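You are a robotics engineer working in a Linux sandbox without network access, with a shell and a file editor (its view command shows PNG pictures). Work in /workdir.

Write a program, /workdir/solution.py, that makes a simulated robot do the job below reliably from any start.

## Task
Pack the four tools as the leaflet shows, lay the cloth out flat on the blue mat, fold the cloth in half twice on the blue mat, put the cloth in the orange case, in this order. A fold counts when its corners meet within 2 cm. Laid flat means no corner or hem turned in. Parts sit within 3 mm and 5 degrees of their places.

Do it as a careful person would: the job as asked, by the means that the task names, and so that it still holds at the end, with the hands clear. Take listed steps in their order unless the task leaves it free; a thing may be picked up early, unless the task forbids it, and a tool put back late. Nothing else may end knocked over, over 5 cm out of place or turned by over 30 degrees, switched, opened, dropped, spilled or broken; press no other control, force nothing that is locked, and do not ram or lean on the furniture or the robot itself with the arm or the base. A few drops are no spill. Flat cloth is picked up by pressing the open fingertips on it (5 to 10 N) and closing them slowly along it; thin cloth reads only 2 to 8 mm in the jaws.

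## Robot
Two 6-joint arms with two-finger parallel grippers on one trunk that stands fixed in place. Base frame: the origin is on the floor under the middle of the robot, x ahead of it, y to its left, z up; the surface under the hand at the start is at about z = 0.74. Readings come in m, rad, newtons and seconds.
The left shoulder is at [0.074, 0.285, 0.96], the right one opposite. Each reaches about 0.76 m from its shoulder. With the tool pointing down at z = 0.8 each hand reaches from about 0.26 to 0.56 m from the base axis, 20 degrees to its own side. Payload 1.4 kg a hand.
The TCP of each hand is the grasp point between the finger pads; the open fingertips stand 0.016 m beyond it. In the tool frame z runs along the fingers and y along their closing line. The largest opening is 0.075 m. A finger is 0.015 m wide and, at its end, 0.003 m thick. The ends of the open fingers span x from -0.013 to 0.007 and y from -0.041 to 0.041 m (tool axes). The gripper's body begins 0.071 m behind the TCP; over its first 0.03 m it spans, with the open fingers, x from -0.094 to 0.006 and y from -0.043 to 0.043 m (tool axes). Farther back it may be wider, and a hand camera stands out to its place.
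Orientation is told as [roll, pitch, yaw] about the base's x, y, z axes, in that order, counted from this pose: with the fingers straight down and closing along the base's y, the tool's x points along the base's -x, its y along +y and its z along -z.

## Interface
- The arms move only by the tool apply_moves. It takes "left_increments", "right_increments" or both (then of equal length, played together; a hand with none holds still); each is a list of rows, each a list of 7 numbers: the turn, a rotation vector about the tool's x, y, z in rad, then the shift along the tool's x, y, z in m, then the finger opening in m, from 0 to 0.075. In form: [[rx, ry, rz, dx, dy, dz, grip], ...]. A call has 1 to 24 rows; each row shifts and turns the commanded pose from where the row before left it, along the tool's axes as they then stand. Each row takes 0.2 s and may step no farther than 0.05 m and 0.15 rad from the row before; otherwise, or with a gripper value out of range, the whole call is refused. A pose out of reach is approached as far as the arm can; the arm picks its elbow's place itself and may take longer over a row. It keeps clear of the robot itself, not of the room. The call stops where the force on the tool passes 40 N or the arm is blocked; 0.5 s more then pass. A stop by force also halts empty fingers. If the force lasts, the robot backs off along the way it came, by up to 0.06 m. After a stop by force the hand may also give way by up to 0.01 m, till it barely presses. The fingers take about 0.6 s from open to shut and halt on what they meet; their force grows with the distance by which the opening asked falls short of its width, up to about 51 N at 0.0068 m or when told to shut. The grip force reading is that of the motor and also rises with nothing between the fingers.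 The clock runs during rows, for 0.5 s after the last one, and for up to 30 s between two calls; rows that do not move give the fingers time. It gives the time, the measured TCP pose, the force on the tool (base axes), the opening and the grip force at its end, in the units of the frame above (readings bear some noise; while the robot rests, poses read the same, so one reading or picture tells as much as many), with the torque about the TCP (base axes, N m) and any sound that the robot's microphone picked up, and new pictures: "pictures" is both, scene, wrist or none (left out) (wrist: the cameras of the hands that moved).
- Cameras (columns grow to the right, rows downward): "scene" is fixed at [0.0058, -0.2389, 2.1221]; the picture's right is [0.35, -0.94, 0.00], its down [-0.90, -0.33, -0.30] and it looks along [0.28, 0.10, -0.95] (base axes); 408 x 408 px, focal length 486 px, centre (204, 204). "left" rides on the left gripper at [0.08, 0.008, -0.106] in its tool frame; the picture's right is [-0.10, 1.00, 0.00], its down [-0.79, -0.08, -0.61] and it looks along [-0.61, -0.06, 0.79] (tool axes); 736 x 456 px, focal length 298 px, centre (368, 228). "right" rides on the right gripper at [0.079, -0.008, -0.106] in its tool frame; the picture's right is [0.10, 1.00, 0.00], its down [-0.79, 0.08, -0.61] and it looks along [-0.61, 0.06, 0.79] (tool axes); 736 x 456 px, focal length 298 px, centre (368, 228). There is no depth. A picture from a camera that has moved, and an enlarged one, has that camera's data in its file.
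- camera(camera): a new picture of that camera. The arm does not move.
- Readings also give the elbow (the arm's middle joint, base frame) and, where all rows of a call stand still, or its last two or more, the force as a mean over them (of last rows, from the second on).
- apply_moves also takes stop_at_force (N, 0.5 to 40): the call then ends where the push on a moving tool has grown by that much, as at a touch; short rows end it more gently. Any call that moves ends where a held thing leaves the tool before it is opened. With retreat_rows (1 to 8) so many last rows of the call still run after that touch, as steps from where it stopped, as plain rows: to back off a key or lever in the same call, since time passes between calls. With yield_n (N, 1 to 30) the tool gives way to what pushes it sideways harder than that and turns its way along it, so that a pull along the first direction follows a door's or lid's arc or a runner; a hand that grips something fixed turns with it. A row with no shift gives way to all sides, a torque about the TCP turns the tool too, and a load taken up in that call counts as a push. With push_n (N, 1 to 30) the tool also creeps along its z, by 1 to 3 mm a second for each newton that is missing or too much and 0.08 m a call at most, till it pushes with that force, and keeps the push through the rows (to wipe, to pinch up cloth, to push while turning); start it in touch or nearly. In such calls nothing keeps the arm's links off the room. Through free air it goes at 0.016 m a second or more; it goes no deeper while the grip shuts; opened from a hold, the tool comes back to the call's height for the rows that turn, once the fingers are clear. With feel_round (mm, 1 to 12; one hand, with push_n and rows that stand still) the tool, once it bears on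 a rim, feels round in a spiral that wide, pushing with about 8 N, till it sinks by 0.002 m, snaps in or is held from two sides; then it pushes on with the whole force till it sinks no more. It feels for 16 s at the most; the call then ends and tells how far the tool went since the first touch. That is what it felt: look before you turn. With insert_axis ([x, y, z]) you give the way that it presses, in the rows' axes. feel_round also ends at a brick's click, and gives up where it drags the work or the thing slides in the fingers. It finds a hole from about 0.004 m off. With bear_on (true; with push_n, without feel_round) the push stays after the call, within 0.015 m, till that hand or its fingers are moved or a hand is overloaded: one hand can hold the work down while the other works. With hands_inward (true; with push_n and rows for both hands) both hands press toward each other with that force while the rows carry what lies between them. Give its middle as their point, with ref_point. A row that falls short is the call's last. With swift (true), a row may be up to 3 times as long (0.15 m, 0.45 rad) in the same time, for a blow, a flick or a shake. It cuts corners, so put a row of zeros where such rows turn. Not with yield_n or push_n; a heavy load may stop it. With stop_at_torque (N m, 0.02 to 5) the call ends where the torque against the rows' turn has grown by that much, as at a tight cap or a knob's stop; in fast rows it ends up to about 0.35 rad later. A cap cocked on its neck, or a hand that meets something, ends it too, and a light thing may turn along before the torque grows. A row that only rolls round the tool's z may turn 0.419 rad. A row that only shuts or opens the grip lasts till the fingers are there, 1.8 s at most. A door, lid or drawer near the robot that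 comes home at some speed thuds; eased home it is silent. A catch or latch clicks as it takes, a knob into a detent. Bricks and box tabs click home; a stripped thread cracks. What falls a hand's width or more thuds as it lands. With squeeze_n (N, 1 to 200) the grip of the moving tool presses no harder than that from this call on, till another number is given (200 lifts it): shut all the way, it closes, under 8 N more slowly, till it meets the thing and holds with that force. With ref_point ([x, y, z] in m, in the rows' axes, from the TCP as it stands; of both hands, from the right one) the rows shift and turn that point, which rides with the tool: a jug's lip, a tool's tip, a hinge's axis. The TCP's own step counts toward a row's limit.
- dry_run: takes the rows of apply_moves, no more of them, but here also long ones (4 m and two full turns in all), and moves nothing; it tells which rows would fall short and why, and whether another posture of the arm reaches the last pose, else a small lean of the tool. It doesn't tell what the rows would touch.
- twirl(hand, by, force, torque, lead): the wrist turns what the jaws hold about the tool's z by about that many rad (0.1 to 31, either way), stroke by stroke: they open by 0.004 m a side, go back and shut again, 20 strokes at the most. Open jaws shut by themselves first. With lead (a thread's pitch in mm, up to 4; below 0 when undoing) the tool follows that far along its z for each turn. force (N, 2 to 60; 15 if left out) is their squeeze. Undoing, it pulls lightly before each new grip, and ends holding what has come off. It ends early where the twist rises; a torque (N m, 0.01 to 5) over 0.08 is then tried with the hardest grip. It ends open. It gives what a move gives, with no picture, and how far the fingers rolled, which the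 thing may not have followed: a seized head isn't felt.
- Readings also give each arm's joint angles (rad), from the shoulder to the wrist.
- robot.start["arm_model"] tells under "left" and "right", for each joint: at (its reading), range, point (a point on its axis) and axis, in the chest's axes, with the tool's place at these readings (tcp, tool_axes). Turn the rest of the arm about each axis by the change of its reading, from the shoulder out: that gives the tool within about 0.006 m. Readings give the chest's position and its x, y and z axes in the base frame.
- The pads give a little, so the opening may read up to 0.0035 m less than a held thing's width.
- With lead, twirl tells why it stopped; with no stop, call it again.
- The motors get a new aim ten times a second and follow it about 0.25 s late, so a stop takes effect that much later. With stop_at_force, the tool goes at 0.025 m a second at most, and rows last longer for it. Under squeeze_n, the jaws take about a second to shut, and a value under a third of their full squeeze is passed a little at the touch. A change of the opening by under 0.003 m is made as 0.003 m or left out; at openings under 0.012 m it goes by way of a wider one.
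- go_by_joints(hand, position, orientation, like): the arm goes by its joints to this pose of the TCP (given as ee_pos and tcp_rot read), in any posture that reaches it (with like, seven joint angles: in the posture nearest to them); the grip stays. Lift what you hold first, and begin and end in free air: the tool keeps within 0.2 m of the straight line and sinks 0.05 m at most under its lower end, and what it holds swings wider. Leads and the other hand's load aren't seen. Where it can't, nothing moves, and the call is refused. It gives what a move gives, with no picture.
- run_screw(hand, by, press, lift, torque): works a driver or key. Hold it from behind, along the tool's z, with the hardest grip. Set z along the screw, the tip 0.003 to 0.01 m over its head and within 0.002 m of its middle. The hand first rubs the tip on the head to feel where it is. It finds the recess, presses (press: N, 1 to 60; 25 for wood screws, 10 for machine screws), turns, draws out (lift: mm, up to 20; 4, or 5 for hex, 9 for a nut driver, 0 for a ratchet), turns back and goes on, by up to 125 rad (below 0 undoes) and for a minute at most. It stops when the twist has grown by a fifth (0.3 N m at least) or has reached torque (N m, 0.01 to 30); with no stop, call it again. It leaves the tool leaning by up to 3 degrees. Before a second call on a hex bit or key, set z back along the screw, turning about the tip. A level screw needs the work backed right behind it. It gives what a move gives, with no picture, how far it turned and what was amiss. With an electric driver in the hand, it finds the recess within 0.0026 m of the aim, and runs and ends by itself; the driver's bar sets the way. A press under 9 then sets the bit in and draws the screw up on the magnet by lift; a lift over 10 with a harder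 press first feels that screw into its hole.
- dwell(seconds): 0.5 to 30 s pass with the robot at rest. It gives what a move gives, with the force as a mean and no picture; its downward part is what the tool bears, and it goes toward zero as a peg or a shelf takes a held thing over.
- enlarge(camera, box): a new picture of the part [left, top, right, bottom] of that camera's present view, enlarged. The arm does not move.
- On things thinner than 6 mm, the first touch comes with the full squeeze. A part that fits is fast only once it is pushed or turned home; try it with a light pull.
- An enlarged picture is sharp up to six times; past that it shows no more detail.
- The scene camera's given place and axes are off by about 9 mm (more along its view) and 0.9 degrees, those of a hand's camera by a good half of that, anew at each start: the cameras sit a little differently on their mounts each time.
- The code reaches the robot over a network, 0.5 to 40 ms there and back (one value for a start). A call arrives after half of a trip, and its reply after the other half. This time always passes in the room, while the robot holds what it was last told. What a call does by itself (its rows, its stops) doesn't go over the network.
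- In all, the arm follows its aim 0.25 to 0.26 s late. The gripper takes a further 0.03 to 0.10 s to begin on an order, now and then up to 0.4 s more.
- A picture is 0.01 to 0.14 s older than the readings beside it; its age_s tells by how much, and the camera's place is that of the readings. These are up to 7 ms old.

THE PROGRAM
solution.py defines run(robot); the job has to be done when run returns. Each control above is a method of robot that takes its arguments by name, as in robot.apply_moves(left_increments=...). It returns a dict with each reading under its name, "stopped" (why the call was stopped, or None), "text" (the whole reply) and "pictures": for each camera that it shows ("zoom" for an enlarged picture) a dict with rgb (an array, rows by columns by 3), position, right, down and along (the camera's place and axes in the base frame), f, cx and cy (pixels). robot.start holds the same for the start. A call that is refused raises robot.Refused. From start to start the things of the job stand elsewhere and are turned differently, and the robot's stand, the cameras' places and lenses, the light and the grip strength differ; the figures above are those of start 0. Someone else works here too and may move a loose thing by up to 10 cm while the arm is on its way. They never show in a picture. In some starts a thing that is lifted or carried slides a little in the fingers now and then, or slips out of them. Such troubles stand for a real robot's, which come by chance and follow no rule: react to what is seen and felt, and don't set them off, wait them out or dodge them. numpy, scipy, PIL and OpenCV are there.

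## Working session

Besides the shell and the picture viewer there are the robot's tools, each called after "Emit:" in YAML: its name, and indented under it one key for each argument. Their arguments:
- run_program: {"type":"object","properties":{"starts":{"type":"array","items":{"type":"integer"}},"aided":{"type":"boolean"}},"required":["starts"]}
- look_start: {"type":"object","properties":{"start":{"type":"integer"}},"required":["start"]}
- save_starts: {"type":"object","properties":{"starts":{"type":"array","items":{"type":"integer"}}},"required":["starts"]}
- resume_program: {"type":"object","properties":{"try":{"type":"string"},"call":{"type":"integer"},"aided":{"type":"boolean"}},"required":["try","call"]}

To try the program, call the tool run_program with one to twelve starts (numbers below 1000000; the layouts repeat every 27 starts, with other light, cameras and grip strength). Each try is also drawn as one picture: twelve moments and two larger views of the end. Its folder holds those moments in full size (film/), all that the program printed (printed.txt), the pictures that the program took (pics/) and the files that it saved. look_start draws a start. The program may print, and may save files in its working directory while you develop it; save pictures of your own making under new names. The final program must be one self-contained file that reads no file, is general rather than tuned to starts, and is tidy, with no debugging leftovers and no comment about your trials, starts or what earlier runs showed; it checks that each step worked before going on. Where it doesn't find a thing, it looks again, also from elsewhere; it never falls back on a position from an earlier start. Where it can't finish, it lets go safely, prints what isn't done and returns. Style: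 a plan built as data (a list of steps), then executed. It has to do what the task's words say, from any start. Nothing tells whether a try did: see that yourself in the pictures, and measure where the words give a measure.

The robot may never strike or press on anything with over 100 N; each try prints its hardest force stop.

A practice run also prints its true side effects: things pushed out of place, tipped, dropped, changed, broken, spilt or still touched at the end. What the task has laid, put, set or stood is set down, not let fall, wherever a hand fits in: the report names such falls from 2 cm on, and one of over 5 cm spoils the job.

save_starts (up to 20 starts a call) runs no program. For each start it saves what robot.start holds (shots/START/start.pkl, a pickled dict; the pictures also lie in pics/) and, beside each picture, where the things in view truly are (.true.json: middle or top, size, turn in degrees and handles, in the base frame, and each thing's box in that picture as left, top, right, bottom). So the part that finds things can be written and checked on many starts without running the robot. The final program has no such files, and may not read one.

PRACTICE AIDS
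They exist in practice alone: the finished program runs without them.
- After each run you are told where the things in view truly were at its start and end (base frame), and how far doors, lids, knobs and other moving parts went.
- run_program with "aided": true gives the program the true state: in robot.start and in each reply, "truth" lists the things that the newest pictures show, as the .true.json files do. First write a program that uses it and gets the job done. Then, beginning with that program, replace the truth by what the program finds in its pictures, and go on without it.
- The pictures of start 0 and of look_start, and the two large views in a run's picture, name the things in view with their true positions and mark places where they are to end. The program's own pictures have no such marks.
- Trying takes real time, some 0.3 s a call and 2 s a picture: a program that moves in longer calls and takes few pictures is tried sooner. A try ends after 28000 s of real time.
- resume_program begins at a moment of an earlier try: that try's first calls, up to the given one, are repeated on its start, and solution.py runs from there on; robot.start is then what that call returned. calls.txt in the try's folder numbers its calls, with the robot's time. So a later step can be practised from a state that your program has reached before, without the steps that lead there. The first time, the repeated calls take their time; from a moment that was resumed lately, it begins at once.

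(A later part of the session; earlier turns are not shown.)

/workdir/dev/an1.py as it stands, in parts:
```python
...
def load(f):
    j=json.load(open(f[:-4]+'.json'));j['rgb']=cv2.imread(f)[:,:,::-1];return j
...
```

```bash
cd /workdir/dev && cat src/05_dbg.py x0.py e23.py e16.py build.py; cat src/10_geometry.py
```

```text
np.set_printoptions(legacy='1.25',suppress=True,linewidth=200)
import pickle as _pickle, time as _time, json as _json
def _freeze(o):
    if isinstance(o,dict): return {k:_freeze(v) for k,v in o.items()}
    if type(o) in(list,tuple): return type(o)(_freeze(v) for v in o)
    if globals().get(type(o).__name__) is type(o) and hasattr(o,'__dict__'): return {'__cls__':type(o).__name__,**_freeze(vars(o))}
    return o
def _thaw(o):
    if isinstance(o,dict):
        d={k:_thaw(v) for k,v in o.items()}
        if '__cls__' in d:
            c=globals()[d.pop('__cls__')];x=c.__new__(c);vars(x).update(d);return x
        return d
    if type(o) in(list,tuple): return type(o)(_thaw(v) for v in o)
    return o
class _Proxy:
    def __init__(s,r): s._r=r; s.start=r.start; s.Refused=r.Refused
    def __getattr__(s,n):
        f=getattr(s._r,n)
        def g(**k):
            t=_time.time(); r=f(**k); DBG.n+=1; DBG.real+=_time.time()-t
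            if r.get('truth'):
                for x in r['truth']: DBG.truth[x['name']]=x
            if 'time_s' in r: DBG.t=r['time_s']
            odd=[f'{a}: {r[a]}' for a in r if 'out of reach' in a or 'sound' in a or 'heard' in a]
            if r.get('stopped'): odd.append('STOP '+r['stopped'])
            if odd and n!='dry_run': DBG.log('!!',*odd)
            return r
        return g
class _Dbg:
    f=None;n=0;t=0;real=0;truth={};k=0;t0=_time.time()
    def start(s,rig):
        s.rig=rig; s.raw=rig.robot; s.scene=getattr(s,'scene',None) or rig.robot.start['pictures']['scene']; rig.robot=_Proxy(rig.robot); s.f=open('dbg.txt','w')
        for x in rig.robot.start.get('truth') or []: s.truth[x['name']]=x
    def log(s,*a):
        print(f'[{s.n} {s.t:.0f}s {_time.time()-s.t0:.0f}r]',*a,file=s.f,flush=True)
    def view(s,hand,v,pic):
        a=s.rig.arms.get(hand)
        d=dict(hand=hand,n=s.n,p=v.p,R=v.R,f=v.f,centre=v.centre,gain=v.gain,mat=s.rig.mat,truth=dict(s.truth))
        if a: d.update(pose=a.pose,lens=a.lens(),opening=a.opening,q=a.q,model=a.model,poses={h:(b.pose,b.opening) for h,b in s.rig.arms.items()})
        _pickle.dump(d,open(f'v{s.n:04d}.pkl','wb')); v.n=s.n
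    def off(s,name,pose):
        t=s.truth.get(name)
        if not t or 'blue mat' not in s.truth: return ''
        p,R=pose;c=np.array([0.037,0,0.018]) if name=='service case' else np.array([0,0,t['size'][2]/2]);m=s.rig.mat;q=p+R@c
        q=place((0,0,-m[2]),q-[m[0],m[1],0])+[*s.truth['blue mat']['top'][:2],0];yaw=np.degrees(bearing(R[:,0])-m[2])-t['yaw']-90*(name!='dusting brush')
        return f"off {np.round((q-t['centre'])*1000,1)} {wrap(yaw,180)*(name[-5:] not in 'spray torch'):.1f}"
    def shape(s,v,shape,pose):
        g=np.indices(v.size//2).reshape(2,-1).T*2.0;m=(shape.beyond(v,g,pose)<0).reshape(v.size//2).T;im=np.clip(v.rgb*1.5,0,255)[::2,::2].copy();im[m&~grown(m,-1)]=255;im[v.blocked[::2,::2]]*=0.5
        s.image(shape.name[-4:],im)
    def rel(s,name):
        t=s.truth.get(name);c=s.truth.get('service case')
        return f"true {np.round((np.array(t['centre'])-c['centre']+[0.037,0,0.014-t['size'][2]/2])*1000).astype(int)} yaw {t['yaw']} tilt {t['tilt']}" if t and c else ''
    def cloth(s,tag):
        c=s.truth.get('cloth')
        if c: s.log('cloth',tag,(np.array(c['own_corners'])*1000).round().astype(int).tolist(),c['lies_open'],c['top_z'])
    def image(s,name,im):
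        cv2.imwrite(f'd{s.n:04d}_{name}.jpg',np.clip(im,0,255).astype(np.uint8)[...,::-1] if im.ndim==3 else np.clip(im,0,255).astype(np.uint8),[cv2.IMWRITE_JPEG_QUALITY,90])
    def dump(s,name,obj): _pickle.dump(_freeze(obj),open(f'{name}{s.n:04d}.pkl','wb'))
    def checkpoint(s,**extra):
        s.rig.robot.dwell(seconds=0.5)
        st=dict(arms={h:vars(a) for h,a in s.rig.arms.items()},rig={k:v for k,v in vars(s.rig).items() if k not in('robot','arms','reply')},n=s.n,t=s.t,extra=extra,truth=s.truth,scene=dict(position=s.scene['position']))
        _pickle.dump(_freeze(st),open(f'state{s.n:04d}.pkl','wb')); s.log('checkpoint',s.n,*extra)
    def resume(s,robot,path):
        st=_thaw(_pickle.load(open(path,'rb')));rig=Rig.__new__(Rig);vars(rig).update(st['rig']);rig.robot=robot;rig.jammed=False;rig.arms={}
        for h,d in st['arms'].items(): rig.arms[h]=Arm.__new__(Arm);rig.arms[h].adrift=False;vars(rig.arms[h]).update(d)
        rig.blocks={k:b if type(b) is list else [b] for k,b in rig.blocks.items()};vars(rig).setdefault('poses',{});vars(rig).setdefault('packed',[]);[vars(a).setdefault('load',None) for a in rig.arms.values()]
        s.truth=st['truth'];s.n=st['n'];s.scene=st['scene'];s.start(rig)
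        return rig,st['extra']
DBG=_Dbg()

def _guard(f):
    def run(robot):
        try: f(robot)
        except Exception as e:
            import traceback;DBG.log(traceback.format_exc());print('EXC',repr(e)[:100],[x.lineno for x in traceback.extract_tb(e.__traceback__)])
    return run
def where(e):
    import traceback;return [f'{x.name}:{x.lineno}' for x in traceback.extract_tb(e.__traceback__)][1:]
import glob as _glob
def cached(rig,robot):
    for f in sorted(_glob.glob('/workdir/runs/*/calib*.pkl'))[::-1]+_glob.glob('/workdir/runs/011_start*/state0028.pkl'):
        st=_thaw(_pickle.load(open(f,'rb')))
        if np.allclose(st['scene']['position'],robot.start['pictures']['scene']['position']):
            for h,a in rig.arms.items():
                for k in('model','spread','sightings'): setattr(a,k,st['arms'][h][k])
            rig.mat=st['rig']['mat'];DBG.truth.update({**st['truth'],**DBG.truth});return True
def find_state(robot):
    best=None
    for f in sorted(_glob.glob('/workdir/runs/*/state*.pkl'))[::-1][:600]:
        st=_pickle.load(open(f,'rb'))
        d=sum(norm(st['arms'][h]['reading'][0]-robot.start[h+'_ee_pos']) for h in SIDE)+abs(st.get('t',robot.start['time_s'])-robot.start['time_s'])*0.002
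        if d<0.003 and (best is None or d<best[0]): best=d,f
    print(best[1][-32:]);return DBG.resume(robot,best[1])
def resync(rig):
    for h,a in rig.arms.items():
        p,R=a.reading;r=rig.robot.go_by_joints(hand=h,position=[float(x) for x in p],orientation=[float(x) for x in Rotation.from_matrix(R@DOWN).as_euler('xyz')]);a.command=(p,R);a.read(r)
def blocks(rig):
    _blocks(rig);rig.blocks={k:b if type(b) is list else [b] for k,b in rig.blocks.items()}
def _blocks(rig):
    rig.blocks.pop('case',None);T=DBG.truth;l=T['case leaflet'];rig.blocks['leaflet']=Block([*l['centre'][:2],np.radians(l['yaw']+90)],(0.0965,0.21),1.005,lean=0.4)
    c=np.array(T['service case']['centre'][:2])
    for k,(d,h) in enumerate((((0,.104),(.143,.002)),((0,-.104),(.143,.002)),((-.141,0),(.002,.106)),((.104,0),(.039,.106)))): rig.blocks['case%d'%k]=Block([*(c+d),0],h,0.776)
    rig.blocks['packed']=Block([c[0]+0.102,c[1],0],(0.026,0.095),0.85)
    rig.blocks['tray']=Block([rig.mat[0]+0.02,rig.mat[1]+0.585,0],(0.085,0.065),0.77)
    rig.blocks.pop('tools',None)
    for n,r,t in(('screen spray',0.018,0.847),('module puller',0.03,0.805),('dusting brush',0.021,0.83),('pocket torch',0.014,0.825)):
        if n in T: rig.blocks[n]=Block([*T[n]['centre'][:2],0],(0,0),t,radius=r)
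VIEWS=[[0.41, 0.04, 0.9, 0.27, 0.5, -0.08],[0.35, 0.15, 0.9, 1.16, 0.52, 0.67],[0.36, 0.34, 0.89, -0.09, -0.21, 0.6],[0.3, 0.19, 0.95, 1.44, -0.1, 0.42],[0.5, 0.26, 0.95, 0.73, 0.24, 0.95],[0.39, 0.3, 0.9, 1.43, 0.63, -0.62]]
def park0(rig,h): rig.park(h)
def calibrate0(rig,robot,hands=('right','left')):
    rig.mat=m=find_mat([View(robot.start['pictures'][c]) for c in('scene','left','right')])
    if DBG.truth: rig.mat=m=np.r_[DBG.truth['blue mat']['top'][:2],0]
    for h in SIDE: rig.look(h)
    park0(rig,'left')
    for h in hands:
        s=SIDE[h]
        for c in VIEWS:
            rig.travel({h:([c[0]+0.5*(m[0]-0.41),m[1]*0.8+s*c[1],c[2]],aim(-s*c[3],c[4],0,-s*c[5]),None)},rest=1)
            rig.look(h)
        if h!=hands[-1]: park0(rig,h)
    DBG.dump('calib',dict(arms={h:vars(a) for h,a in rig.arms.items()},rig=dict(mat=rig.mat),truth=DBG.truth,scene=dict(position=DBG.scene['position'])))
def run(robot):
    rig=Rig(robot)
    if cached(rig,robot):
        fence(rig);rig.park('left')
    else: calibrate(rig);DBG.dump('calib',dict(arms={h:vars(a) for h,a in rig.arms.items()},rig=dict(mat=rig.mat),truth=DBG.truth,scene=dict(position=DBG.scene['position'])))
    find_leaflet(rig);find_case(rig);find_tools(rig)
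    for t in TOOLS: pack_tool(rig,t)
    print('done')
def run(robot):
    rig=Rig(robot)
    if not cached(rig,robot): calibrate0(rig,robot)
    else: park0(rig,'left');park0(rig,'right')
    blocks(rig)
    global watch_mat
    w0=watch_mat
    def watch_mat(rig):
        if DBG.t>LIMIT: raise RuntimeError('time')
        return w0(rig)
    sheet=find_cloth(rig)
    for k in range(4):
        sheet=spread_cloth(rig,sheet);DBG.log('FLAT');DBG.cloth('flat')
        try:
            sheet=fold_once(rig,sheet);DBG.cloth('once');DBG.checkpoint()
            sheet=fold_again(rig,sheet);DBG.cloth('twice');DBG.checkpoint()
            break
        except Trouble as e:
            DBG.log('TROUBLE',e,where(e));DBG.cloth('failed');put_cloth_down(rig);sheet=watch_mat(rig)
    else: return
    mid=np.array(DBG.truth['service case']['centre'][:2])-[0.037,0]
    stow_cloth(rig,sheet,mid)
    rig.survey('right',patch_of_table(mid,0.1,0.1),(0.2,0.3),upright=2)
LIMIT=430
import sys,glob,re
args=[a for a in sys.argv[1:] if not a.startswith('-')]
final='--final' in sys.argv
parts=[p for p in sorted(glob.glob('/workdir/dev/src/*.py')) if '05_dbg' not in p]
src=''.join(open(p).read() for p in parts)
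if final: src=''.join(l for l in src.splitlines(True) if not l.rstrip().endswith('#dbg')).rstrip()+'\n'
else:
    src=src.replace('\nTABLE_Z =','\n'+open('/workdir/dev/src/05_dbg.py').read()+'\nTABLE_Z =',1)
    open('/workdir/dev/sol.py','w').write(src)
    for a in args: src+='\n'+open('/workdir/dev/'+a).read()
if not final and '--lib' not in sys.argv: src+='\nrun=_guard(run)\n'
compile(src,'solution.py','exec')
if '--lib' not in sys.argv: open('/workdir/solution.py','w').write(src)
"""Pack the service case, spread the cloth, fold it twice and put it in the case."""
import copy
import functools
import itertools
import re

import cv2
import numpy as np
from scipy import interpolate, ndimage, optimize
from scipy.spatial import cKDTree
from scipy.spatial.transform import Rotation

TABLE_Z = 0.740
MAT_Z = 0.742
MAT_HALF = np.array([0.200, 0.205])
OPEN = 0.075
TIP = 0.016
TOE = 0.006
UP = np.array([0.0, 0.0, 1.0])
SIDE = {"left": 1, "right": -1}
OTHER = {"left": "right", "right": "left"}


class Trouble(Exception):
    """A step did not have the wanted result."""


# ---------------------------------------------------------------- geometry

DOWN = np.diag([-1.0, 1.0, -1.0])


def rot(axis, angle):
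    """The rotation about the x, y or z axis (0, 1, 2) by an angle, or one for each of many angles."""
    i, j = (axis + 1) % 3, (axis + 2) % 3
    R = np.zeros(np.shape(angle) + (3, 3))
    R[..., axis, axis] = 1
    R[..., i, i] = R[..., j, j] = np.cos(angle)
    R[..., j, i], R[..., i, j] = np.sin(angle), -np.sin(angle)
    return R


rot_x, rot_y, rot_z = (functools.partial(rot, axis) for axis in range(3))


def exp_rot(v):
    return cv2.Rodrigues(np.array(v, float))[0]


def log_rot(R):
    return Rotation.from_matrix(R).as_rotvec()


def aim(heading=0.0, tilt=0.0, bank=0.0, spin=0.0):
    """Tool axes with the fingers' wide side to a heading, tilted from the vertical toward it and banked to its left."""
    return rot_z(heading) @ rot_y(-np.asarray(tilt)) @ rot_x(bank) @ rot_z(spin) @ DOWN


def attitude(R):
    """The heading, tilt and bank of tool axes."""
    M = R @ DOWN
    return np.array([bearing(M[:, 0]), np.arcsin(np.clip(M[2, 0], -1, 1)), np.arctan2(M[2, 1], M[2, 2])])


def turned(R, v):
    return (R @ np.asarray(v)[..., None])[..., 0]


def parts(v):
    """The components of a vector or of many vectors, one by one."""
    return np.moveaxis(np.asarray(v, float), -1, 0)


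def norm(v):
    return np.linalg.norm(v, axis=-1)


def unit(v):
    v = np.asarray(v, float)
    return v / (norm(v)[..., None] + 1e-12)


def at(xy, z):
    """The point or points xy at the height z."""
    xy = np.asarray(xy, float)[..., :2]
    return np.concatenate([xy, np.broadcast_to(np.asarray(z, float)[..., None], xy.shape[:-1] + (1,))], -1)


def bearing(v):
    return np.arctan2(*parts(v)[1::-1])


def along(angle):
    return np.stack([np.cos(angle), np.sin(angle)], -1)


def left_of(v):
    return np.stack([-v[..., 1], v[..., 0]], -1)


def wrap(angle, period=2 * np.pi):
    return (angle + period / 2) % period - period / 2


def place(pose, points):
    """Points of a thing that stands at pose = (x, y, yaw), in the base frame."""
    points = np.asarray(points, float)
    n = points.shape[-1]
    return points @ rot_z(pose[2])[:n, :n].T + np.array([pose[0], pose[1], 0.0])[:n]


def rectangle(half):
    return np.array([[-1, -1], [1, -1], [1, 1], [-1, 1]]) * np.asarray(half)


def minimise(cost, seeds, spread, rounds=5, count=100):
    """Search at random around the best so far; cost rates many candidates at once. Gives the best one."""
    draw = np.random.default_rng(0).standard_normal
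    tried = np.array(seeds, float)
    for shrink in np.geomspace(1, 0.12, rounds):
        best = tried[np.argsort(cost(tried))[:4]]
        around = best[np.arange(count) % len(best)]
        tried = np.concatenate([best, around + shrink * np.asarray(spread) * draw(around.shape)])
    return tried[np.argmin(cost(tried))]


# -------------------------------------------------------------- kinematics

JOINT_LOW = np.array([-2.583, -1.536, 0.035, -1.536, 0.035, -2.059])
JOINT_HIGH = np.array([3.019, 2.059, 3.054, 1.536, 3.107, 2.059])
UPPER_ARM, FOREARM, WRIST = 0.264, np.array([0.245, 0.0, 0.06]), 0.074
WRIST_TO_TCP = np.array([0.044, 0.0, 0.1663])


def shoulder(hand):
    return np.array([0.06, 0.3 * SIDE[hand], 0.96])


def forward(hand, q):
    """TCP position, tool axes, and a point on and the direction of each joint's axis, of one posture or many."""
    s, q = SIDE[hand], parts(q)
    R = rot_z(-s * q[0])
    points, axes = [np.broadcast_to(shoulder(hand), R.shape[:-1])], [-s * R[..., 2]]
    for link, turn in (([0.02, 0, 0], q[1]), ([0, 0, UPPER_ARM], q[2] - np.pi / 2), (FOREARM, q[3] - np.pi / 2)):
        points.append(points[-1] + R @ link)
        axes.append(R[..., 1])
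        R = R @ rot_y(turn)
    points += [points[-1] - WRIST * R[..., 2]] * 2
    axes.append(s * R[..., 0])
    R = R @ rot_x(s * (q[4] - np.pi / 2))
    axes.append(s * R[..., 2])
    R = R @ rot_z(s * q[5]) @ DOWN
    return points[-1] + R @ WRIST_TO_TCP, R, np.stack(points, -2), np.stack(axes, -2)


def inverse(hand, p, R):
    """Elbow-up joint angles for one tool pose or many; one that is too far gets an overstretched elbow."""
    s = SIDE[hand]
    w = p - R @ WRIST_TO_TCP - shoulder(hand)
    heading = bearing(w)
    M = rot_z(-heading) @ R @ DOWN
    pitch = np.arctan2(M[..., 0, 2], M[..., 2, 2])
    x = norm(w[..., :2]) - 0.02 + WRIST * np.sin(pitch)
    z = w[..., 2] + WRIST * np.cos(pitch)
    fore = norm(FOREARM)
    wanted = (x * x + z * z - UPPER_ARM ** 2 - fore ** 2) / (2 * UPPER_ARM * fore)
    c = np.clip(wanted, -1, 1)
    bend = np.arccos(c)
    lift = np.arctan2(x, z) - np.arctan2(fore * np.sin(bend), UPPER_ARM + fore * c)
    elbow = bend + np.arctan2(FOREARM[2], FOREARM[0]) + c - wanted
    return np.stack([-s * heading, lift, elbow, pitch + np.pi - lift - elbow,
                     np.pi / 2 - s * np.arcsin(np.clip(M[..., 1, 2], -1, 1)),
                     s * np.arctan2(M[..., 1, 0], M[..., 1, 1])], -1)


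def joint_room(q):
    """How far a posture is from the nearest joint limit and from the stretched elbow."""
    return np.minimum(np.minimum(q - JOINT_LOW, JOINT_HIGH - q).min(-1), (q[..., 2] - 0.40) / 2)


def gravity_torque(hand, q):
    p, R, points, axes = forward(hand, q)
    base, upper, elbow, fore, wrist, _ = np.moveaxis(points, -2, 0)
    centres = np.stack([base, (upper + elbow) / 2, (elbow + fore) / 2, wrist, wrist + 0.03 * R[..., 2],
                        p + R @ [-0.035, 0, -0.1]], -2)
    borne = np.triu(np.ones((6, 6))) * -9.81 * np.array([0, 1.2, 1.0, 0.45, 0.4, 0.7])
    lever = borne @ centres - points * borne.sum(1)[:, None]
    return lever[..., 1] * axes[..., 0] - lever[..., 0] * axes[..., 1]
```

```bash
cd /workdir/dev && cat mock.py q14.py q15.py q9.py; cat tools.py
```

```text
"""Kinematic stand-in: perfect tracking, flat-shaded pictures. Only for catching slips in the code."""
import sys,os,pickle,glob,json,runpy,time,copy
import numpy as np,cv2
from scipy.spatial.transform import Rotation
import sol as S
def truths(n):
    T={}
    for f in glob.glob(f'/workdir/shots/{n}/pics/*.true.json'):
        j=json.load(open(f));j=j if isinstance(j,list) else j.get('things',j)
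        for x in j: T[x['name']]=x
    m=T['blue mat']['top']
    T.setdefault('case leaflet',dict(name='case leaflet',size=[0.42,0.193,0.265],centre=[m[0]+0.34,m[1],0.87],yaw=-90))
    T.setdefault('service case',dict(name='service case',size=[0,0,0.036],centre=[m[0]-0.035,m[1]-0.335,0.758],yaw=-90))
    return T
class Refused(Exception): pass
class Mock:
    Refused=Refused
    def __init__(s,n,aided=True):
        s.start=pickle.load(open(f'/workdir/shots/{n}/start.pkl','rb'));s.T=truths(n);s.t=0;s.aided=aided
        s.arm={h:S.Arm(h,s.start) for h in S.SIDE};s.cmd={h:s.arm[h].reading for h in S.SIDE};s.w={h:0.075 for h in S.SIDE};s.extra=None
        if aided: s.start['truth']=list(s.T.values())
    def pose(s,h):
        p,R=s.cmd[h];a=s.arm[h]
        if len(getattr(s,'held',{}))==2 and s.w['left']==s.w['right']==0:
            d=s.cmd[S.OTHER[h]][0]-p;p=p+S.unit(d)*max(S.norm(d)-0.29,0)/2
        q=S.inverse(h,p,R)
        q0=q;f=0
        for _ in range(12):
            tp,tR,pts,ax=a.true_pose(q);tip=tp+0.016*tR[:,2];low=tip[2]-0.006*abs(tR[2,0])
            if f==0 and low>=0.7418: break
            J=np.cross(ax,tip-pts)[:,2];f=f+0.7*(0.742-low)/(J*J/S.STIFFNESS).sum();q=q+0.7*(q0+J/S.STIFFNESS*f-q)
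        return S.forward(h,q)[:2]
    def reply(s):
        r=dict(stopped=None,time_s=s.t,text='',pictures={})
        if s.aided: r['truth']=list(s.T.values())
        for h in s.cmd:
            p,R=s.pose(h);q=S.inverse(h,p,R)
            r.update({h+'_ee_pos':list(p),h+'_tcp_rot':list(Rotation.from_matrix(R@S.DOWN).as_euler('xyz')),h+'_contact_force':[0,0,0],h+'_opening':max(s.w[h],s.tool[2] if h=='right' and getattr(s,'tool',0) else 0.002),h+'_grip_force':0,h+'_wrist_torque':[0,0,0],h+'_joint angles':list(np.insert(q,2,0))})
        return r
    def apply_moves(s,left_increments=None,right_increments=None,**k):
        if left_increments and right_increments: assert len(left_increments)==len(right_increments)
        f=3 if k.get('swift') else 1
        for h,rows in(('left',left_increments),('right',right_increments)):
            if rows is None: continue
            assert 1<=len(rows)<=24;json.dumps(rows);json.dumps(k)
            for r in rows:
                assert S.norm(np.array(r[:3]))<=0.15*f and S.norm(np.array(r[3:6]))<=0.05*f and 0<=r[6]<=0.075,r
                p,R=s.cmd[h];s.cmd[h]=(p+R@r[3:6],R@S.exp_rot(r[:3]));s.w[h]=r[6]
                if S.joint_room(S.inverse(h,*s.cmd[h]))<-0.01: print('MOCK: out of reach',h,np.round(s.cmd[h][0],3))
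        s.cloth()
        s.t+=0.5+0.2*len(left_increments or right_increments)
        return s.reply()
    def things(s):
        T=s.T
        if not hasattr(s,'P'):
            s.P={t.name:S.standing(T.get(t.name,dict(centre=[0.6,-0.5]))['centre'][:2],np.radians(T.get(t.name,dict(yaw=0))['yaw']+90*(t.name!='dusting brush'))) for t in S.TOOLS};s.tool=None
            s.P['service case']=S.standing(np.array(T['service case']['centre'][:2])-[0.037,0],0);s.P['case leaflet']=S.standing(T['case leaflet']['centre'][:2],np.radians(T['case leaflet']['yaw']+90))
        a=s.arm['right'];hand=a.true_pose(S.inverse('right',*s.cmd['right']))[:2]
        if s.tool and s.w['right']>0:
            p,R=s.P[s.tool[0]];s.P[s.tool[0]]=(S.at(p,max(p[2],0.744 if p[1]<s.P['service case'][0][1]+0.1 else 0.742)),R);s.tool=None
        if s.tool: s.P[s.tool[0]]=S.chained(hand,s.tool[1])
        elif s.w['right']==0:
            for t in S.TOOLS:
                p,R=s.P[t.name]
                if S.norm(p+t.height*S.UP-hand[0])<0.01: s.tool=t.name,S.chained(S.inverted(hand),(p,R)),t.widths[int(abs(hand[1][:,1]@R[:,1])>0.5)]
    def cloth(s):
        s.things()
        r=s.reply();[a.read(r) for a in s.arm.values()];tip={h:s.arm[h].tip for h in S.SIDE};st=s.__dict__.setdefault('held',{})
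        if 'cloth' not in s.T or os.environ.get('RECT'): return
        def put(c): s.T['cloth']=dict(s.T['cloth'],own_corners=S.at(np.array(c),0.744).tolist())
        C=np.array(s.T['cloth']['own_corners'])[:,:2];gone=[h for h in st if s.w[h]>0]
        for h in S.SIDE:
            if s.w[h]==0 and tip[h][2]<0.76 and h not in st: st[h]=[tip[h],0]
            if h in st: st[h][1]=max(st[h][1],tip[h][2]);s.top=max(getattr(s,'top',0),tip[h][2])
        if list(st)==['left'] and s.w['left']==0 and st['left'][1]>1.1 and tip['left'][2]<0.8: put(tip['left'][:2]+[[0,0],[-0.03,-0.27],[-0.1,-0.31],[-0.14,-0.24]]) if not getattr(s,'drawn',0) else 0;s.drawn=1
        if len(st)==2 and 0.002<s.w['left']<0.005: pass
        if s.w["left"]==s.w["right"]==0.07 and tip['left'][2]<0.75: put((C.min(0)+C.max(0))/2+S.rectangle([0.154,0.154]))
        if gone:
            mid=sum(tip[h] for h in gone)[:2]/len(gone);d=mid-sum(st[h][0] for h in gone)[:2]/len(gone);lo,hi=C.min(0),C.max(0);c=(lo+hi)/2
            ln=S.unit((tip['left']-tip['right'])[:2]);rect=lambda m,w,hf:put(S.place([*m,S.bearing(w)],S.rectangle(hf)))
            if gone==['right'] and 'left' in st and st['left'][1]>1.1 and st['right'][1]>0.9:
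                put([tip['left'][:2],tip['right'][:2],*[(tip['left']+tip['right'])[:2]/2+[0.2,e] for e in(0,0.001)]]);del st['right'];return
            if len(gone)==2 and st['left'][1]>1.0: put(mid+S.rectangle([0.145,0.154])+[0.135 if mid[0]<0.4 else -0.135,0])
            elif len(gone)==2 and st['left'][1]<0.8: pass
            elif len(gone)==2 and st['left'][1]>0.9: w=-S.left_of(ln);rect(mid-0.065*w,w,[0.077,0.154 if S.norm(tip['left']-tip['right'])>0.2 else 0.077])
            elif gone==['right'] and st['right'][1]>0.79: put(np.array(s.T['service case']['centre'][:2])+[-0.037,0]+S.rectangle([0.075,0.075]))
            st.clear()
    def go_by_joints(s,hand,position,orientation,like=None):
        s.cmd[hand]=(np.array(position),Rotation.from_euler('xyz',orientation).as_matrix()@S.DOWN);return s.reply()
    def dry_run(s,**k): json.dumps(k);return dict(text='ok')
    def dwell(s,seconds): s.t+=seconds;return s.reply()
    def render(s,h,win=None):
        if h=='scene': return s.start['pictures']['scene']
        a=s.arm[h];a.read(s.reply());p,R,_=a.camera(a.q,a.travel);f,cx,cy=297.6,368,228
        if win is not None: k=736/(win[2]-win[0]);f,cx,cy=f*k,(cx-win[0])*k,(cy-win[1])*k
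        pic=dict(rgb=np.full((456,736,3),150,np.uint8),f=f,cx=cx,cy=cy,position=p,right=R[:,0],down=R[:,1],along=R[:,2]);v=S.View(pic,1.0);im=pic['rgb']
        im[v.shadow([S.at(S.rectangle(S.MAT_HALF)+s.T['blue mat']['top'][:2],S.MAT_Z)])]=(40,90,160)
        if 'cloth' in s.T: im[v.shadow([np.array(s.T['cloth']['own_corners'])])]=(200,180,40)
        if s.w[h]==0 and 0.76<a.tip[2]<0.78: im[v.shadow([S.at(a.tip[:2]+S.rectangle([0.03,0.03]),S.MAT_Z)])]=(40,90,160)
        s.things()
        for sh,col in((S.LEAFLET,(170,80,30)),(S.CASE,(170,80,30)),*sorted(zip(S.TOOLS,((20,45,100),(130,30,25),(30,90,45),(60,35,100))),key=lambda x:-S.norm(s.P[x[0].name][0]-p))):
            for c,*solids in sh.layers: im[np.all([v.shadow([S.carried(x,*s.P[sh.name])]) for x in solids],0)]=col if c else (70,70,70)
        if s.extra: s.extra(v,im)
        im[v.shadow(a.solids(False))]=50
        return pic
    def camera(s,camera): return dict(pictures={camera:s.render(camera)})
    def enlarge(s,camera,box): return dict(pictures={'zoom':s.render(camera,box)})
def mock_of(n):
    if ':' not in n: return Mock(int(n))
    r,c=n.split(':');m=Mock(int(r.split('start')[1]));st=pickle.load(open(f'/workdir/runs/{r}/state{int(c):04d}.pkl','rb'));m.T.update(st['truth'])
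    for h,d in st['arms'].items(): m.cmd[h]=d['command'];m.w[h]=d['grip'];m.arm[h].model=d['model'];m.start[h+'_ee_pos']=d['reading'][0]
    if os.environ.get('RECT'): x0,x1,y0,y1=map(float,os.environ['RECT'].split(','));m.T['cloth']=dict(m.T['cloth'],own_corners=[[x0,y0,.744],[x1,y0,.744],[x1,y1,.744],[x0,y1,.744]])
    if m.T['cloth']['lies_open']<0.35 and not os.environ.get('RECT'): m.T['cloth']=dict(m.T['cloth'],own_corners=S.at(S.place([*m.T['cloth']['centre'][:2],-0.785],S.rectangle([0.076,0.076])),0.744).tolist())
    m.start['time_s']=m.t=st.get('t',0);m.start['truth']=list(m.T.values());return m
if __name__=='__main__':
    os.makedirs('/tmp/mock',exist_ok=True);os.chdir('/tmp/mock')
    for n in sys.argv[1:]:
        for f in glob.glob('/tmp/mock/*'): os.remove(f)
        t=time.time();m=mock_of(n);runpy.run_path('/workdir/solution.py')['run'](m);print(n,'sim',round(m.t),'cpu',round(time.time()-t))
from tools import *
def states(run):
    S=sheets(run)
    for c in checkpoints(run):
        s=[x for x in S if x<c]
        if not s: continue
        d=pickle.load(open(f'{rundir(run)}/sheet{s[-1]:04d}.pkl','rb'));V=[fullview(run,i) for i in d['views']]
        yield c,s[-1],V,V[-1].d['truth'].get('cloth'),V[-1].d['mat']
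if __name__=='__main__':
  for r in runs(int(sys.argv[1])):
    for c,s,V,t,m in states(r):
        if t['lies_open']<0.93: continue
        S=Sheet(V);l,d,b=S.sides();C=np.array(t['own_corners']);rig=type('R',(),dict(mat=m));f=S.frame();i=lambda x:np.round(np.array(x)*1000).astype(int).tolist()
        print(r[-2:],c,t['lies_open'],'top',round((t['top_z']-0.742)*1000),'T',i(sorted(norm(np.roll(C,1,0)-C))),'| A%.3f'%(S.area/CLOTH**2),i(l),'d',i(d.max()),'b',i(b.max()),'ov',i(overhang(rig,S)),'off',i(cloth_site(rig)-S.middle),'yaw%.0f'%np.degrees(bearing(f[1]-f[0])))
from q14 import *
num=lambda s:np.array([float(x) for x in re.findall(r'-?\d+\.?\d*',s)])
rows=[]
for k in (25,26):
 for r in runs(k):
    L=[l for l in open(rundir(r)+'/dbg.txt').read().splitlines() if l.startswith('[')]
    ev=[(int(l[1:].split()[0]),l.split('] ',1)[1]) for l in L]
    st=list(states(r))
    for (c,s,V,t,m),nx in zip(st,st[1:]):
        e=[x for n,x in ev if c<=n<nx[0]];ed=[x for x in e if x.startswith('edge [')]
        if not ed or any(x.startswith(('FLAT','apex')) for x in e): continue
        ends=num(ed[0])[:4].reshape(2,2);way=num(ed[0])[4];C=np.array(t['own_corners'])[:,:2];S=Sheet(V)
        d=norm(ends[:,None]-C);near=d.argmin(1);adj=(near[0]-near[1])%2==1
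        cs=S.corners();P=np.array([x.point for x in cs]);dd=norm(P[:,None]-C);best=min(max(dd[:,i].min(),dd[:,(i+1)%4].min()) for i in range(4))
        pin=''.join('+' if float(m_[1])>0.0006 else '-' for x in e if x.startswith('PINCH') for m_ in re.findall(r"'(l|r)\w+': \(([\d.]+)",x))
        rows.append((r,c,t['lies_open'],nx[3]['lies_open'],d.min(1).max(),adj,best,way,pin,norm(ends[0]-ends[1]),any('TROUB' in x for x in e)))
for x in sorted(rows,key=lambda x:(not x[5],x[4])): print(x[0][1:3],x[0][9:],x[1],'%.2f>%.2f'%x[2:4],'d%d'%(x[4]*1000),'adj' if x[5] else 'NO','best%d'%(x[6]*1000),'+' if x[7]>0 else '-',x[8],'L%d'%(x[9]*1000),'T'*x[10],end=' | ')
from tools import *
def brief(run):
    o=[]
    for l in open(rundir(run)+'/dbg.txt'):
        if not l.startswith('['): continue
        n=l[1:].split()[0];l=l.split('] ',1)[-1].strip()
        if l.startswith('PINCH'): o.append('P'+''.join(m[0]+('+' if float(m[1])>0.0006 else '-') for m in re.findall(r"'(l|r)\w+': \(([\d.]+)",l)))
        elif l.startswith('edge ['): o.append('E'+('+' if l.endswith(' 1.0') else '-'))
        elif l.startswith('apex'): o.append('apex'+l.split()[1][1:])
        elif l.startswith('cloth rel'): o.append('r'+l.split()[-2][1:])
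        elif l.startswith('cloth stro'): o.append('s'+l.split()[-2][1:])
        elif l.startswith('TROUB'): o.append(l[8:].split('[')[0].replace('the ',''))
        elif l.startswith('checkp'): o.append(f'|{n}|')
        elif l.startswith('FLAT'): o.append('FLAT')
        elif l.startswith('cloth once'): o.append('ONCE')
        elif l.startswith('cloth twice'): o.append('TWICE')
        elif l.startswith('!!'): o.append('!'+('slip' if 'left the tool' in l else 'arm' if 'other arm' in l else 'body' if "robot's body" in l else 'far' if 'out of reach' in l else l[3:60]))
    print(run[-7:],' '.join(o))
if __name__=='__main__':
    for r in runs(int(sys.argv[1])): brief(r)
import glob,pickle,json,os,re,sys
from sol import *
from mont import mont
np.set_printoptions(precision=3,suppress=True,linewidth=160)
def rundir(r): return r if r.startswith('/') else '/workdir/runs/'+r.replace('_s','_start').replace('starttart','start')
def picfile(run,n):
    ns=viewnums(run);f=sorted(glob.glob(f'{rundir(run)}/pics/*.png'),key=lambda x:int(os.path.basename(x).split('_')[0]));return f[len(f)-len(ns)+ns.index(n)]
def viewnums(run): return sorted(int(x[-8:-4]) for x in glob.glob(f'{rundir(run)}/v????.pkl'))
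def raw(run,n): return cv2.imread(picfile(run,n))
def getview(run,n):
    d=pickle.load(open(f'{rundir(run)}/v{n:04d}.pkl','rb'));f=picfile(run,n);j=json.load(open(f[:-4]+'.json'));j['rgb']=cv2.imread(f)[:,:,::-1]
    v=View(j,d['gain']);v.p,v.R=d['p'],d['R'];v.d=d;v.n=n
    return v
def show(ims,cols,name='m1',scale=1):
    o=mont([np.clip(i,0,255).astype(np.uint8) for i in ims],cols)
    if scale!=1: o=cv2.resize(o,None,fx=scale,fy=scale,interpolation=cv2.INTER_AREA if scale<1 else cv2.INTER_CUBIC)
    cv2.imwrite(f'/workdir/dev/{name}.png',o)
def ortho(v,x0,x1,y0,y1,z,res):
    X,Y=np.meshgrid(np.arange(x1,x0,-res),np.arange(y1,y0,-res),indexing='ij')
    return v.sample(v.rgb,v.pixels(at(np.dstack([X,Y]),z)))[...,::-1].copy()
def fit(im,w=736,h=456):
    s=min(w/im.shape[1],h/im.shape[0]);im=cv2.resize(im,None,fx=s,fy=s,interpolation=cv2.INTER_AREA if s<1 else cv2.INTER_CUBIC)
    return cv2.copyMakeBorder(im,0,max(0,h-im.shape[0]),0,max(0,w-im.shape[1]),0)[:h,:w]
def checkpoints(run): return sorted(int(x[-8:-4]) for x in glob.glob(f'{rundir(run)}/state????.pkl'))
def topview(run,n,c=None,half=0.26,res=0.0013,z=0.745):
    v=getview(run,n);t=v.d['truth'].get('cloth');c=v.d['mat'] if c is None else c
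    im=np.ascontiguousarray(ortho(v,c[0]-half,c[0]+half,c[1]-half,c[1]+half,z,res))
    if t:
        for k,p in enumerate(t['own_corners']): u=(int((c[1]+half-p[1])/res),int((c[0]+half-p[0])/res));cv2.circle(im,u,2,(0,0,255),-1);cv2.putText(im,str(k),u,0,0.5,(0,0,255),1)
    cv2.putText(im,f'{run[-7:]} {n}',(2,14),0,0.5,(255,255,255),1);return im
def log(run,pat='.',skip='register|travel|viewp|settle',w=190):
    for l in open(rundir(run)+'/dbg.txt').read().splitlines():
        if re.search(pat,l) and not re.search(skip,l):
            l=re.sub(r'\[(\d+) \d+s \d+r\]',r'\1',l).replace(', ',' ').replace("'",'').replace('stopped in row','').replace('; the commanded pose is now the measured one','');l=re.sub(r' +',' ',l);l=re.sub(r'(?<!\d)0\.','.',l);print(l[:w])
DBG.dump=lambda *a:None
DBG.log=lambda *a:None
def fullview(run,n):
    v=getview(run,n);d=v.d;h=d['hand'];sol=[]
    for k,((p,R),o) in d['poses'].items():
        sol+=[s@R.T+p for s in finger_solids(o)+HAND_BODY+HAND_CAMERA*(k!=h)]
    v.blocked=grown(v.shadow(sol+[PLATFORM]),v.f/45);return v
def drawsheet(run,S,n,c=None,half=0.26,res=0.0019,corners=True):
    c=S.middle if c is None else c;im=topview(run,n,c,half,res)
    px=lambda p:np.round(np.c_[(c[1]+half-np.atleast_2d(p)[:,1])/res,(c[0]+half-np.atleast_2d(p)[:,0])/res]).astype(np.int32)
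    cv2.polylines(im,[px(S.rim)],True,(0,0,0),1)
    for u in px(S.hidden) if len(S.hidden) else []: cv2.circle(im,tuple(u),1,(255,0,255))
    for k in S.corners() if corners else []:
        u=px(k.point)[0];good=k.flaw<1;cv2.circle(im,tuple(u),4,(0,255,0) if good else (255,255,255),1)
        if k.flaw<2: cv2.putText(im,f'{k.flaw:.1f}',tuple(u+[4,12]),0,0.4,(255,255,255),1)
        if good:
            for s in k.stretches: cv2.line(im,tuple(u),tuple(px(s[-1])[0]),(0,255,0),1)
    return im
def sheets(run): return sorted(int(x[-8:-4]) for x in glob.glob(f'{rundir(run)}/sheet????.pkl'))
def sheetpic(run,n,half=0.26,res=0.0019,k=-1):
    d=pickle.load(open(f'{rundir(run)}/sheet{n:04d}.pkl','rb'));V=[fullview(run,i) for i in d['views']]
    return drawsheet(run,Sheet(V),d['views'][k],half=half,res=res)
def finalsheets(run):
    S=sheets(run);C=checkpoints(run);return [S[0] if len(S)<2 or S[1]-S[0]>6 else S[1]]+[max(s for s in S if s<c) for c in C]
def seqpics(run,n=8,half=0.26,res=0.0024):
    ims=[]
    for s in finalsheets(run)[:n]:
        try: ims.append(sheetpic(run,s,half,res))
        except Exception as e: print(run,s,e)
    return ims+[ims[0]*0]*(n-len(ims))
def brief(run):
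    o=[]
    for l in open(rundir(run)+'/dbg.txt'):
        if not l.startswith('['): continue
        n=l[1:].split()[0];l=l.split('] ',1)[-1].strip()
        if l.startswith('PINCH'): o.append('P'+''.join(m[0]+('+' if float(m[1])>0.0006 else '-') for m in re.findall(r"'(l|r)\w+': \(([\d.]+)",l)))
        elif l.startswith('hem'): o.append(l[4:])
        elif l.startswith('span'): o.append(l[:9])
        elif l.startswith('TROUB'): o.append(l[8:].split('[')[0])
        elif l.startswith('checkp'): o.append(f'|{n}|')
        elif l.startswith('!!'): o.append('!'+('slip' if 'left the tool' in l else 'arm' if 'other arm' in l else 'far' if 'out of reach' in l else l[3:60]))
    print(run[-7:],' '.join(o))
def brief(run):
    o=[]
    for l in open(rundir(run)+'/dbg.txt'):
        if not l.startswith('['): continue
        n=l[1:].split()[0];l=l.split('] ',1)[-1].strip()
        if l.startswith('PINCH'): o.append('P'+''.join(m[0]+('+' if float(m[1])>0.0006 else '-') for m in re.findall(r"'(l|r)\w+': \(([\d.]+)",l)))
        elif l.startswith('edge ['): o.append('E'+('+' if l.endswith(' 1.0') else '-'))
        elif l.startswith('apex'): o.append('apex'+l.split()[1][1:])
        elif l.startswith('cloth rel'): o.append('r'+l.split()[-2][1:])
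        elif l.startswith('cloth stro'): o.append('s'+l.split()[-2][1:])
        elif l.startswith('TROUB'): o.append(l[8:].split('[')[0].replace('the ',''))
        elif l.startswith('checkp'): o.append(f'|{n}|')
        elif l.startswith('FLAT'): o.append('FLAT')
        elif l.startswith('!!'): o.append('!'+('slip' if 'left the tool' in l else 'arm' if 'other arm' in l else 'far' if 'out of reach' in l else l[3:60]))
    print(run[-7:],' '.join(o))
def runs(k): return sorted((os.path.basename(x) for x in glob.glob(f'/workdir/runs/{k:03d}_*')),key=lambda x:int(x.split('start')[1]))
def seg(r,a,b,w=200,skip='register|viewp|settle|travel'):
    print('---',r)
    for l in open(rundir(r)+'/dbg.txt').read().splitlines():
        m=re.match(r'\[(\d+) \d+s \d+r\] (.*)',l)
        if m and a<=int(m[1])<=b and not re.match(skip,m[2]):
            print(m[1],re.sub(r'(?<!\d)0\.','.',re.sub(' +',' ',m[2].replace(', ',' ').replace("'",'')))[:w])

def around(r,k=6,after=1,maxn=2,first=0,pat='TROUBLE',skip='register|viewp|travel'):
    L=[l for l in open(rundir(r)+'/dbg.txt').read().splitlines() if l.startswith('[') and not re.search(skip,l)]
    I=[i for i,l in enumerate(L) if re.search(pat,l)][first:first+maxn];print('---',r);last=-1
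    for i in I:
        for j in range(max(i-k,last+1),min(i+after,len(L))): print(re.sub(r'(?<!\d)0\.','.',re.sub(' +',' ',re.sub(r'\[(\d+) \d+s \d+r\]',r'\1',L[j]).replace(', ',' ').replace("'",'')))[:170]);last=j

def merged(V,c=None,half=0.22,res=0.0012,label='',z=0.745,rim=None):
    c=V[-1].d['mat'] if c is None else c
    X,Y=np.meshgrid(np.arange(c[0]+half,c[0]-half,-res),np.arange(c[1]+half,c[1]-half,-res),indexing='ij');G=at(np.dstack([X,Y]),z);im=np.zeros(X.shape+(3,));best=np.zeros(X.shape)
    for v in V:
        u=v.pixels(G);w=v.free(u)/norm(G-v.p);m=w>best;im[m]=v.sample(v.rgb,u)[m][:,::-1];best=np.maximum(best,w)
    im=np.ascontiguousarray(np.clip(im*200/max(np.percentile(im[...,2],90),60),0,255).astype(np.uint8));t=V[-1].d['truth'].get('cloth')
    px=lambda p:(int((c[1]+half-p[1])/res),int((c[0]+half-p[0])/res))
    for k,p in enumerate(t['own_corners'] if t else []): cv2.circle(im,px(p),3,(0,0,255),-1)
    if rim is not None: cv2.polylines(im,[np.array([px(p) for p in rim],np.int32)],True,(0,0,0),1)
    cv2.putText(im,label+(' %.2f'%t['lies_open'] if t else ''),(2,14),0,0.5,(255,255,255),1);return im
def sheetviews(run,c):
    s=[x for x in sheets(run) if x<=c][-1];return [fullview(run,i) for i in pickle.load(open(f'{rundir(run)}/sheet{s:04d}.pkl','rb'))['views']]
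def statepic(run,c,**k): return merged(sheetviews(run,c),label=f'{run[9:]}@{c}',**k)
```

```bash
cd /workdir/dev && cat src/20_vision.py; cat ../shots/0/pics/*scene*.true.json | python -c "
import json,sys
d=json.load(sys.stdin)
for x in (d if isinstance(d,list) else d['things']):
    if 'cloth' in x['name']: print(x)
"
```

```text
# ---------------------------------------------------------------- pictures

class View:
    """A picture with the best known pose of its camera."""

    def __init__(self, picture, gain=None):
        rgb = picture["rgb"].astype(np.float32)
        self.gain = white_balance(rgb) if gain is None else gain
        self.rgb = cv2.GaussianBlur(rgb * self.gain, (0, 0), 0.7)
        self.size = np.array(rgb.shape[1::-1])
        self.f = float(picture["f"])
        self.centre = np.array([picture["cx"], picture["cy"]], float) - 0.5
        self.p = np.array(picture["position"], float)
        self.R = Rotation.from_matrix(np.array([picture[k] for k in ("right", "down", "along")]).T).as_matrix()
        self.blocked, self.masks, self.level = np.zeros(rgb.shape[:2], bool), {}, 0.0

    def behind(self, solids, level=0.0):
        """The same view for a thing that some solids hide, as something does whatever of it lies below a level."""
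        view = copy.copy(self)
        view.blocked, view.level = self.blocked | grown(self.shadow(solids), 2), level
        return view

    def mask(self, colour):
        """Where a colour test holds, without specks and small holes."""
        if colour not in self.masks:
            self.masks[colour] = cv2.medianBlur(colour(self.rgb).astype(np.uint8), 3) > 0
        return self.masks[colour]

    def pixels(self, points):
        x = (np.asarray(points) - self.p) @ self.R
        return self.f * x[..., :2] / np.maximum(x[..., 2:], 1e-3) + self.centre

    def sight(self, pixels):
        """Lines of sight in the camera's axes, with a depth of one."""
        return at((np.asarray(pixels, float) - self.centre) / self.f, 1.0)

    def on_level(self, pixels, z):
        rays = self.sight(pixels) @ self.R.T
        return self.p + rays * ((z - self.p[2]) / np.minimum(rays[..., 2], -1e-3))[..., None]

    def sample(self, image, pixels, outside=0.0):
        where = [pixels[..., 1], pixels[..., 0]]
        if image.ndim == 3:
            return np.stack([self.sample(image[..., k], pixels, outside) for k in range(image.shape[2])], -1)
        return ndimage.map_coordinates(image.view(np.uint8) if image.dtype == bool else image, where,
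                                       output=np.float32, order=1, cval=outside)

    def free(self, pixels):
        return self.sample(self.blocked, pixels, 1.0) < 0.01

    def shadow(self, solids):
        """The mask of the pixels that convex solids cover."""
        mask = np.zeros(self.size[::-1], np.uint8)
        for solid in solids:
            depth = (solid - self.p) @ self.R[:, 2] - 0.005
            front, back = np.flatnonzero(depth > 0), np.flatnonzero(depth <= 0)
            cuts = [solid[i] + (solid[j] - solid[i]) * depth[i] / (depth[i] - depth[j]) for i in front for j in back]
            if len(front):
                corners = np.clip(self.pixels(np.vstack([solid[front]] + cuts)), -3e4, 3e4)
                cv2.fillConvexPoly(mask, cv2.convexHull(np.round(corners).astype(np.int32)), 1)
        return mask > 0

    def shift(self, twist):
        self.p = self.p + twist[:3]
        self.R = exp_rot(twist[3:]) @ self.R


def white_balance(rgb):
    """Channel gains that make the table and the walls a neutral grey."""
    px = rgb[::4, ::4].reshape(-1, 3)
    px = px[(px.min(1) > 60) & (px.max(1) < 245)]
    gain = np.ones(3, np.float32)
    for spread in (0.3, 0.15):
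        scaled = px * gain
        grey = px[np.ptp(scaled, axis=1) < spread * scaled.max(1)]
        if len(grey) > 50:
            gain = 1 / np.median(grey / grey.mean(1, keepdims=True), 0)
    return gain.astype(np.float32)


def contrast(a, b):
    return (a - b) / (a + b + 10)


def is_mat(rgb):
    r, g, b = np.moveaxis(rgb, -1, 0)
    return (contrast(b, r) > 0.22) & (contrast(g, r) > 0.09) & (b > 40)


def is_table(rgb):
    return (rgb.min(-1) > 52) & (np.ptp(rgb, axis=-1) < 0.29 * rgb.max(-1))


def is_cloth(rgb):
    r, g, b = np.moveaxis(rgb, -1, 0)
    return (contrast(g, b) > 0.2) & (g > 0.72 * r) & (g < 1.15 * r)


def is_yellowish(rgb):
    r, g, b = np.moveaxis(rgb, -1, 0)
    return (g > 1.5 * b) & (g > 0.6 * r)


def is_orange(rgb):
    r, g, b = np.moveaxis(rgb, -1, 0)
    return (contrast(r, b) > 0.25) & (g < 0.7 * r) & (g - b > 0.19 * (r - b))


def is_navy(rgb):
    r, g, b = np.moveaxis(rgb, -1, 0)
    return (g < 0.59 * b - 1) & (contrast(g, r) > 0.08)


def is_red(rgb):
    r, g, b = np.moveaxis(rgb, -1, 0)
    return (contrast(r, g) > 0.3) & (g - b < 0.17 * (r - b))


def is_green(rgb):
    r, g, b = np.moveaxis(rgb, -1, 0)
    return (contrast(g, r) > 0.16) & (contrast(g, b) > 0.1)


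def is_purple(rgb):
    r, g, b = np.moveaxis(rgb, -1, 0)
    return (contrast(b, g) > 0.18) & (contrast(r, g) > 0.04) & (b > r)


def grown(mask, pixels):
    """A mask grown by so many pixels, or shrunk if they are below zero."""
    size = 2 * int(round(abs(pixels))) + 1
    disc = cv2.getStructuringElement(cv2.MORPH_ELLIPSE, (size, size))
    return (cv2.dilate if pixels > 0 else cv2.erode)(mask.astype(np.uint8), disc) > 0


def patches(mask, least):
    """The connected patches of a mask with at least so many pixels, largest first."""
    count, labels, stats, _ = cv2.connectedComponentsWithStats(mask.astype(np.uint8))
    order = sorted(range(1, count), key=lambda i: -stats[i, 4])
    return [labels == i for i in order if stats[i, 4] >= least]


def outline(mask, step=1, holes=False):
    """Boundary pixels of a mask and their outward normals."""
    contours, _ = cv2.findContours(mask.astype(np.uint8), cv2.RETR_LIST if holes else cv2.RETR_EXTERNAL, cv2.CHAIN_APPROX_NONE)
    if not contours:
        return np.zeros((0, 2)), np.zeros((0, 2))
    points = np.vstack([c[::step, 0] for c in contours])
    soft = cv2.GaussianBlur(mask.astype(np.float32), (0, 0), 2.5)
    slope = np.dstack([cv2.Sobel(soft, cv2.CV_32F, 1, 0), cv2.Sobel(soft, cv2.CV_32F, 0, 1)])
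    return points.astype(float), -unit(slope[points[:, 1], points[:, 0]])


def steepest(profiles, offsets):
    """Where along each profile its values fall fastest, and by how much they fall there."""
    fall = profiles[:, :-1] - profiles[:, 1:]
    middles = (offsets[:-1] + offsets[1:]) / 2
    near = np.abs(middles - middles[fall.argmax(1)][:, None]) <= 4 * (offsets[1] - offsets[0])
    weights = np.maximum(fall - 0.3 * fall.max(1, keepdims=True), 0) * near
    return weights @ middles / (weights.sum(1) + 1e-9), (fall * near).sum(1)


def mat_border(view):
    """Pixels where the mat meets the bare table, and their outward normals."""
    mask = sum(patches(is_mat(view.rgb) & ~view.blocked, 600), np.zeros(view.blocked.shape, int))
    points, normals = outline(mask, 3)
    offsets = np.arange(-5, 5.1, 0.5)
    line = points[:, None] + offsets[:, None] * normals[:, None]
    colours = view.sample(view.rgb, line)
    good = is_table(colours[:, -3:].mean(1)) & view.free(line).all(1)
    shift, _ = steepest(colours[..., 2] - colours[..., 0], offsets)
    return (points + shift[:, None] * normals)[good], normals[good]


def border_on_table(view, border):
    points, normals = border
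    spots = view.on_level(points, MAT_Z)[:, :2]
    ahead = view.on_level(points + left_of(normals), MAT_Z)[:, :2]
    return spots, left_of(unit(ahead - spots))


def find_mat(views):
    """The mat's rough pose (x, y, yaw), or None if too little of its border is in view."""
    spots, normals = map(np.vstack, zip(*[border_on_table(v, mat_border(v)) for v in views]))
    near = norm(spots) < 1.0
    spots, normals = spots[near], normals[near]
    if len(spots) < 40:
        return None
    yaw = np.angle(np.exp(4j * np.arctan2(normals[:, 1], normals[:, 0])).sum()) / 4
    middle = []
    for axis, half in zip((along(yaw), left_of(along(yaw))), MAT_HALF):
        facing = normals @ axis
        votes = (spots @ axis - np.sign(facing) * half)[np.abs(facing) > 0.97]
        if len(votes) < 15:
            return None
        support = (np.abs(votes - votes[:, None]) < 0.02).sum(1)
        middle.append(np.median(votes[np.abs(votes - votes[support.argmax()]) < 0.05]))
    return np.r_[place((0, 0, yaw), middle), yaw]


def line_misfit(view, sights, starts, ends):
    """Distances (px) of lines of sight from projected edges, and their slopes by the camera's twist."""
    plane = np.cross(starts - view.p, ends - view.p)
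    scale = view.f / norm((plane @ view.R)[:, :2])
    rays = sights @ view.R.T
    slopes = np.hstack([np.cross(rays, ends - starts), np.cross(rays, plane)])
    return (plane * rays).sum(1) * scale, slopes * scale[:, None]


def register(view, mat, spread):
    """Move a view's camera till the mat's border fits; spread is the covariance of its pose before.

    Returns the information matrix and the gradient that the border gives, or None.
    """
    border = mat_border(view)
    if len(border[0]) < 25:
        return None
    corners = at(place(mat, rectangle(MAT_HALF)), MAT_Z)
    outward = -left_of(unit(np.roll(corners, -1, 0) - corners)[:, :2])
    sights = view.sight(border[0])
    prior, moved, before = np.linalg.inv(spread), np.zeros(6), (view.p, view.R)
    first = 3 * view.f * np.sqrt(np.trace(spread[3:, 3:]))
    for scale in np.r_[np.geomspace(max(first / 2, 2), 1, 8), 1, 1]:
        spots, normals = border_on_table(view, border)
        side = (normals @ outward.T).argmax(1)
        misfit, slopes = line_misfit(view, sights, corners[side], corners[(side + 1) % 4])
        weights = ((normals * outward[side]).sum(1) > 0.9) / (1 + (misfit / scale) ** 2) ** 2 / (1.5 * scale) ** 2
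        information, gradient = slopes.T @ (slopes * weights[:, None]), slopes.T @ (weights * misfit)
        step = -np.linalg.solve(information + prior, gradient + prior @ moved)
        view.shift(step)
        moved += step
    if (np.abs(misfit) < 1).sum() < max(25, 0.4 * len(misfit)) or moved @ prior @ moved > 60:
        view.p, view.R = before
        return None
    return information, gradient + information @ step


{'name': 'cloth', 'centre': [0.4, 0.343, 0.761], 'corners': [[0.296, 0.388, 0.741], [0.377, 0.273, 0.755], [0.469, 0.277, 0.759], [0.466, 0.423, 0.768]], 'top_z': 0.807, 'own_corners': [[0.296, 0.388, 0.741], [0.339, 0.332, 0.741], [0.467, 0.281, 0.741], [0.442, 0.427, 0.741]], 'lies_open': 0.21, 'box': [47, 126, 100, 161]}
```

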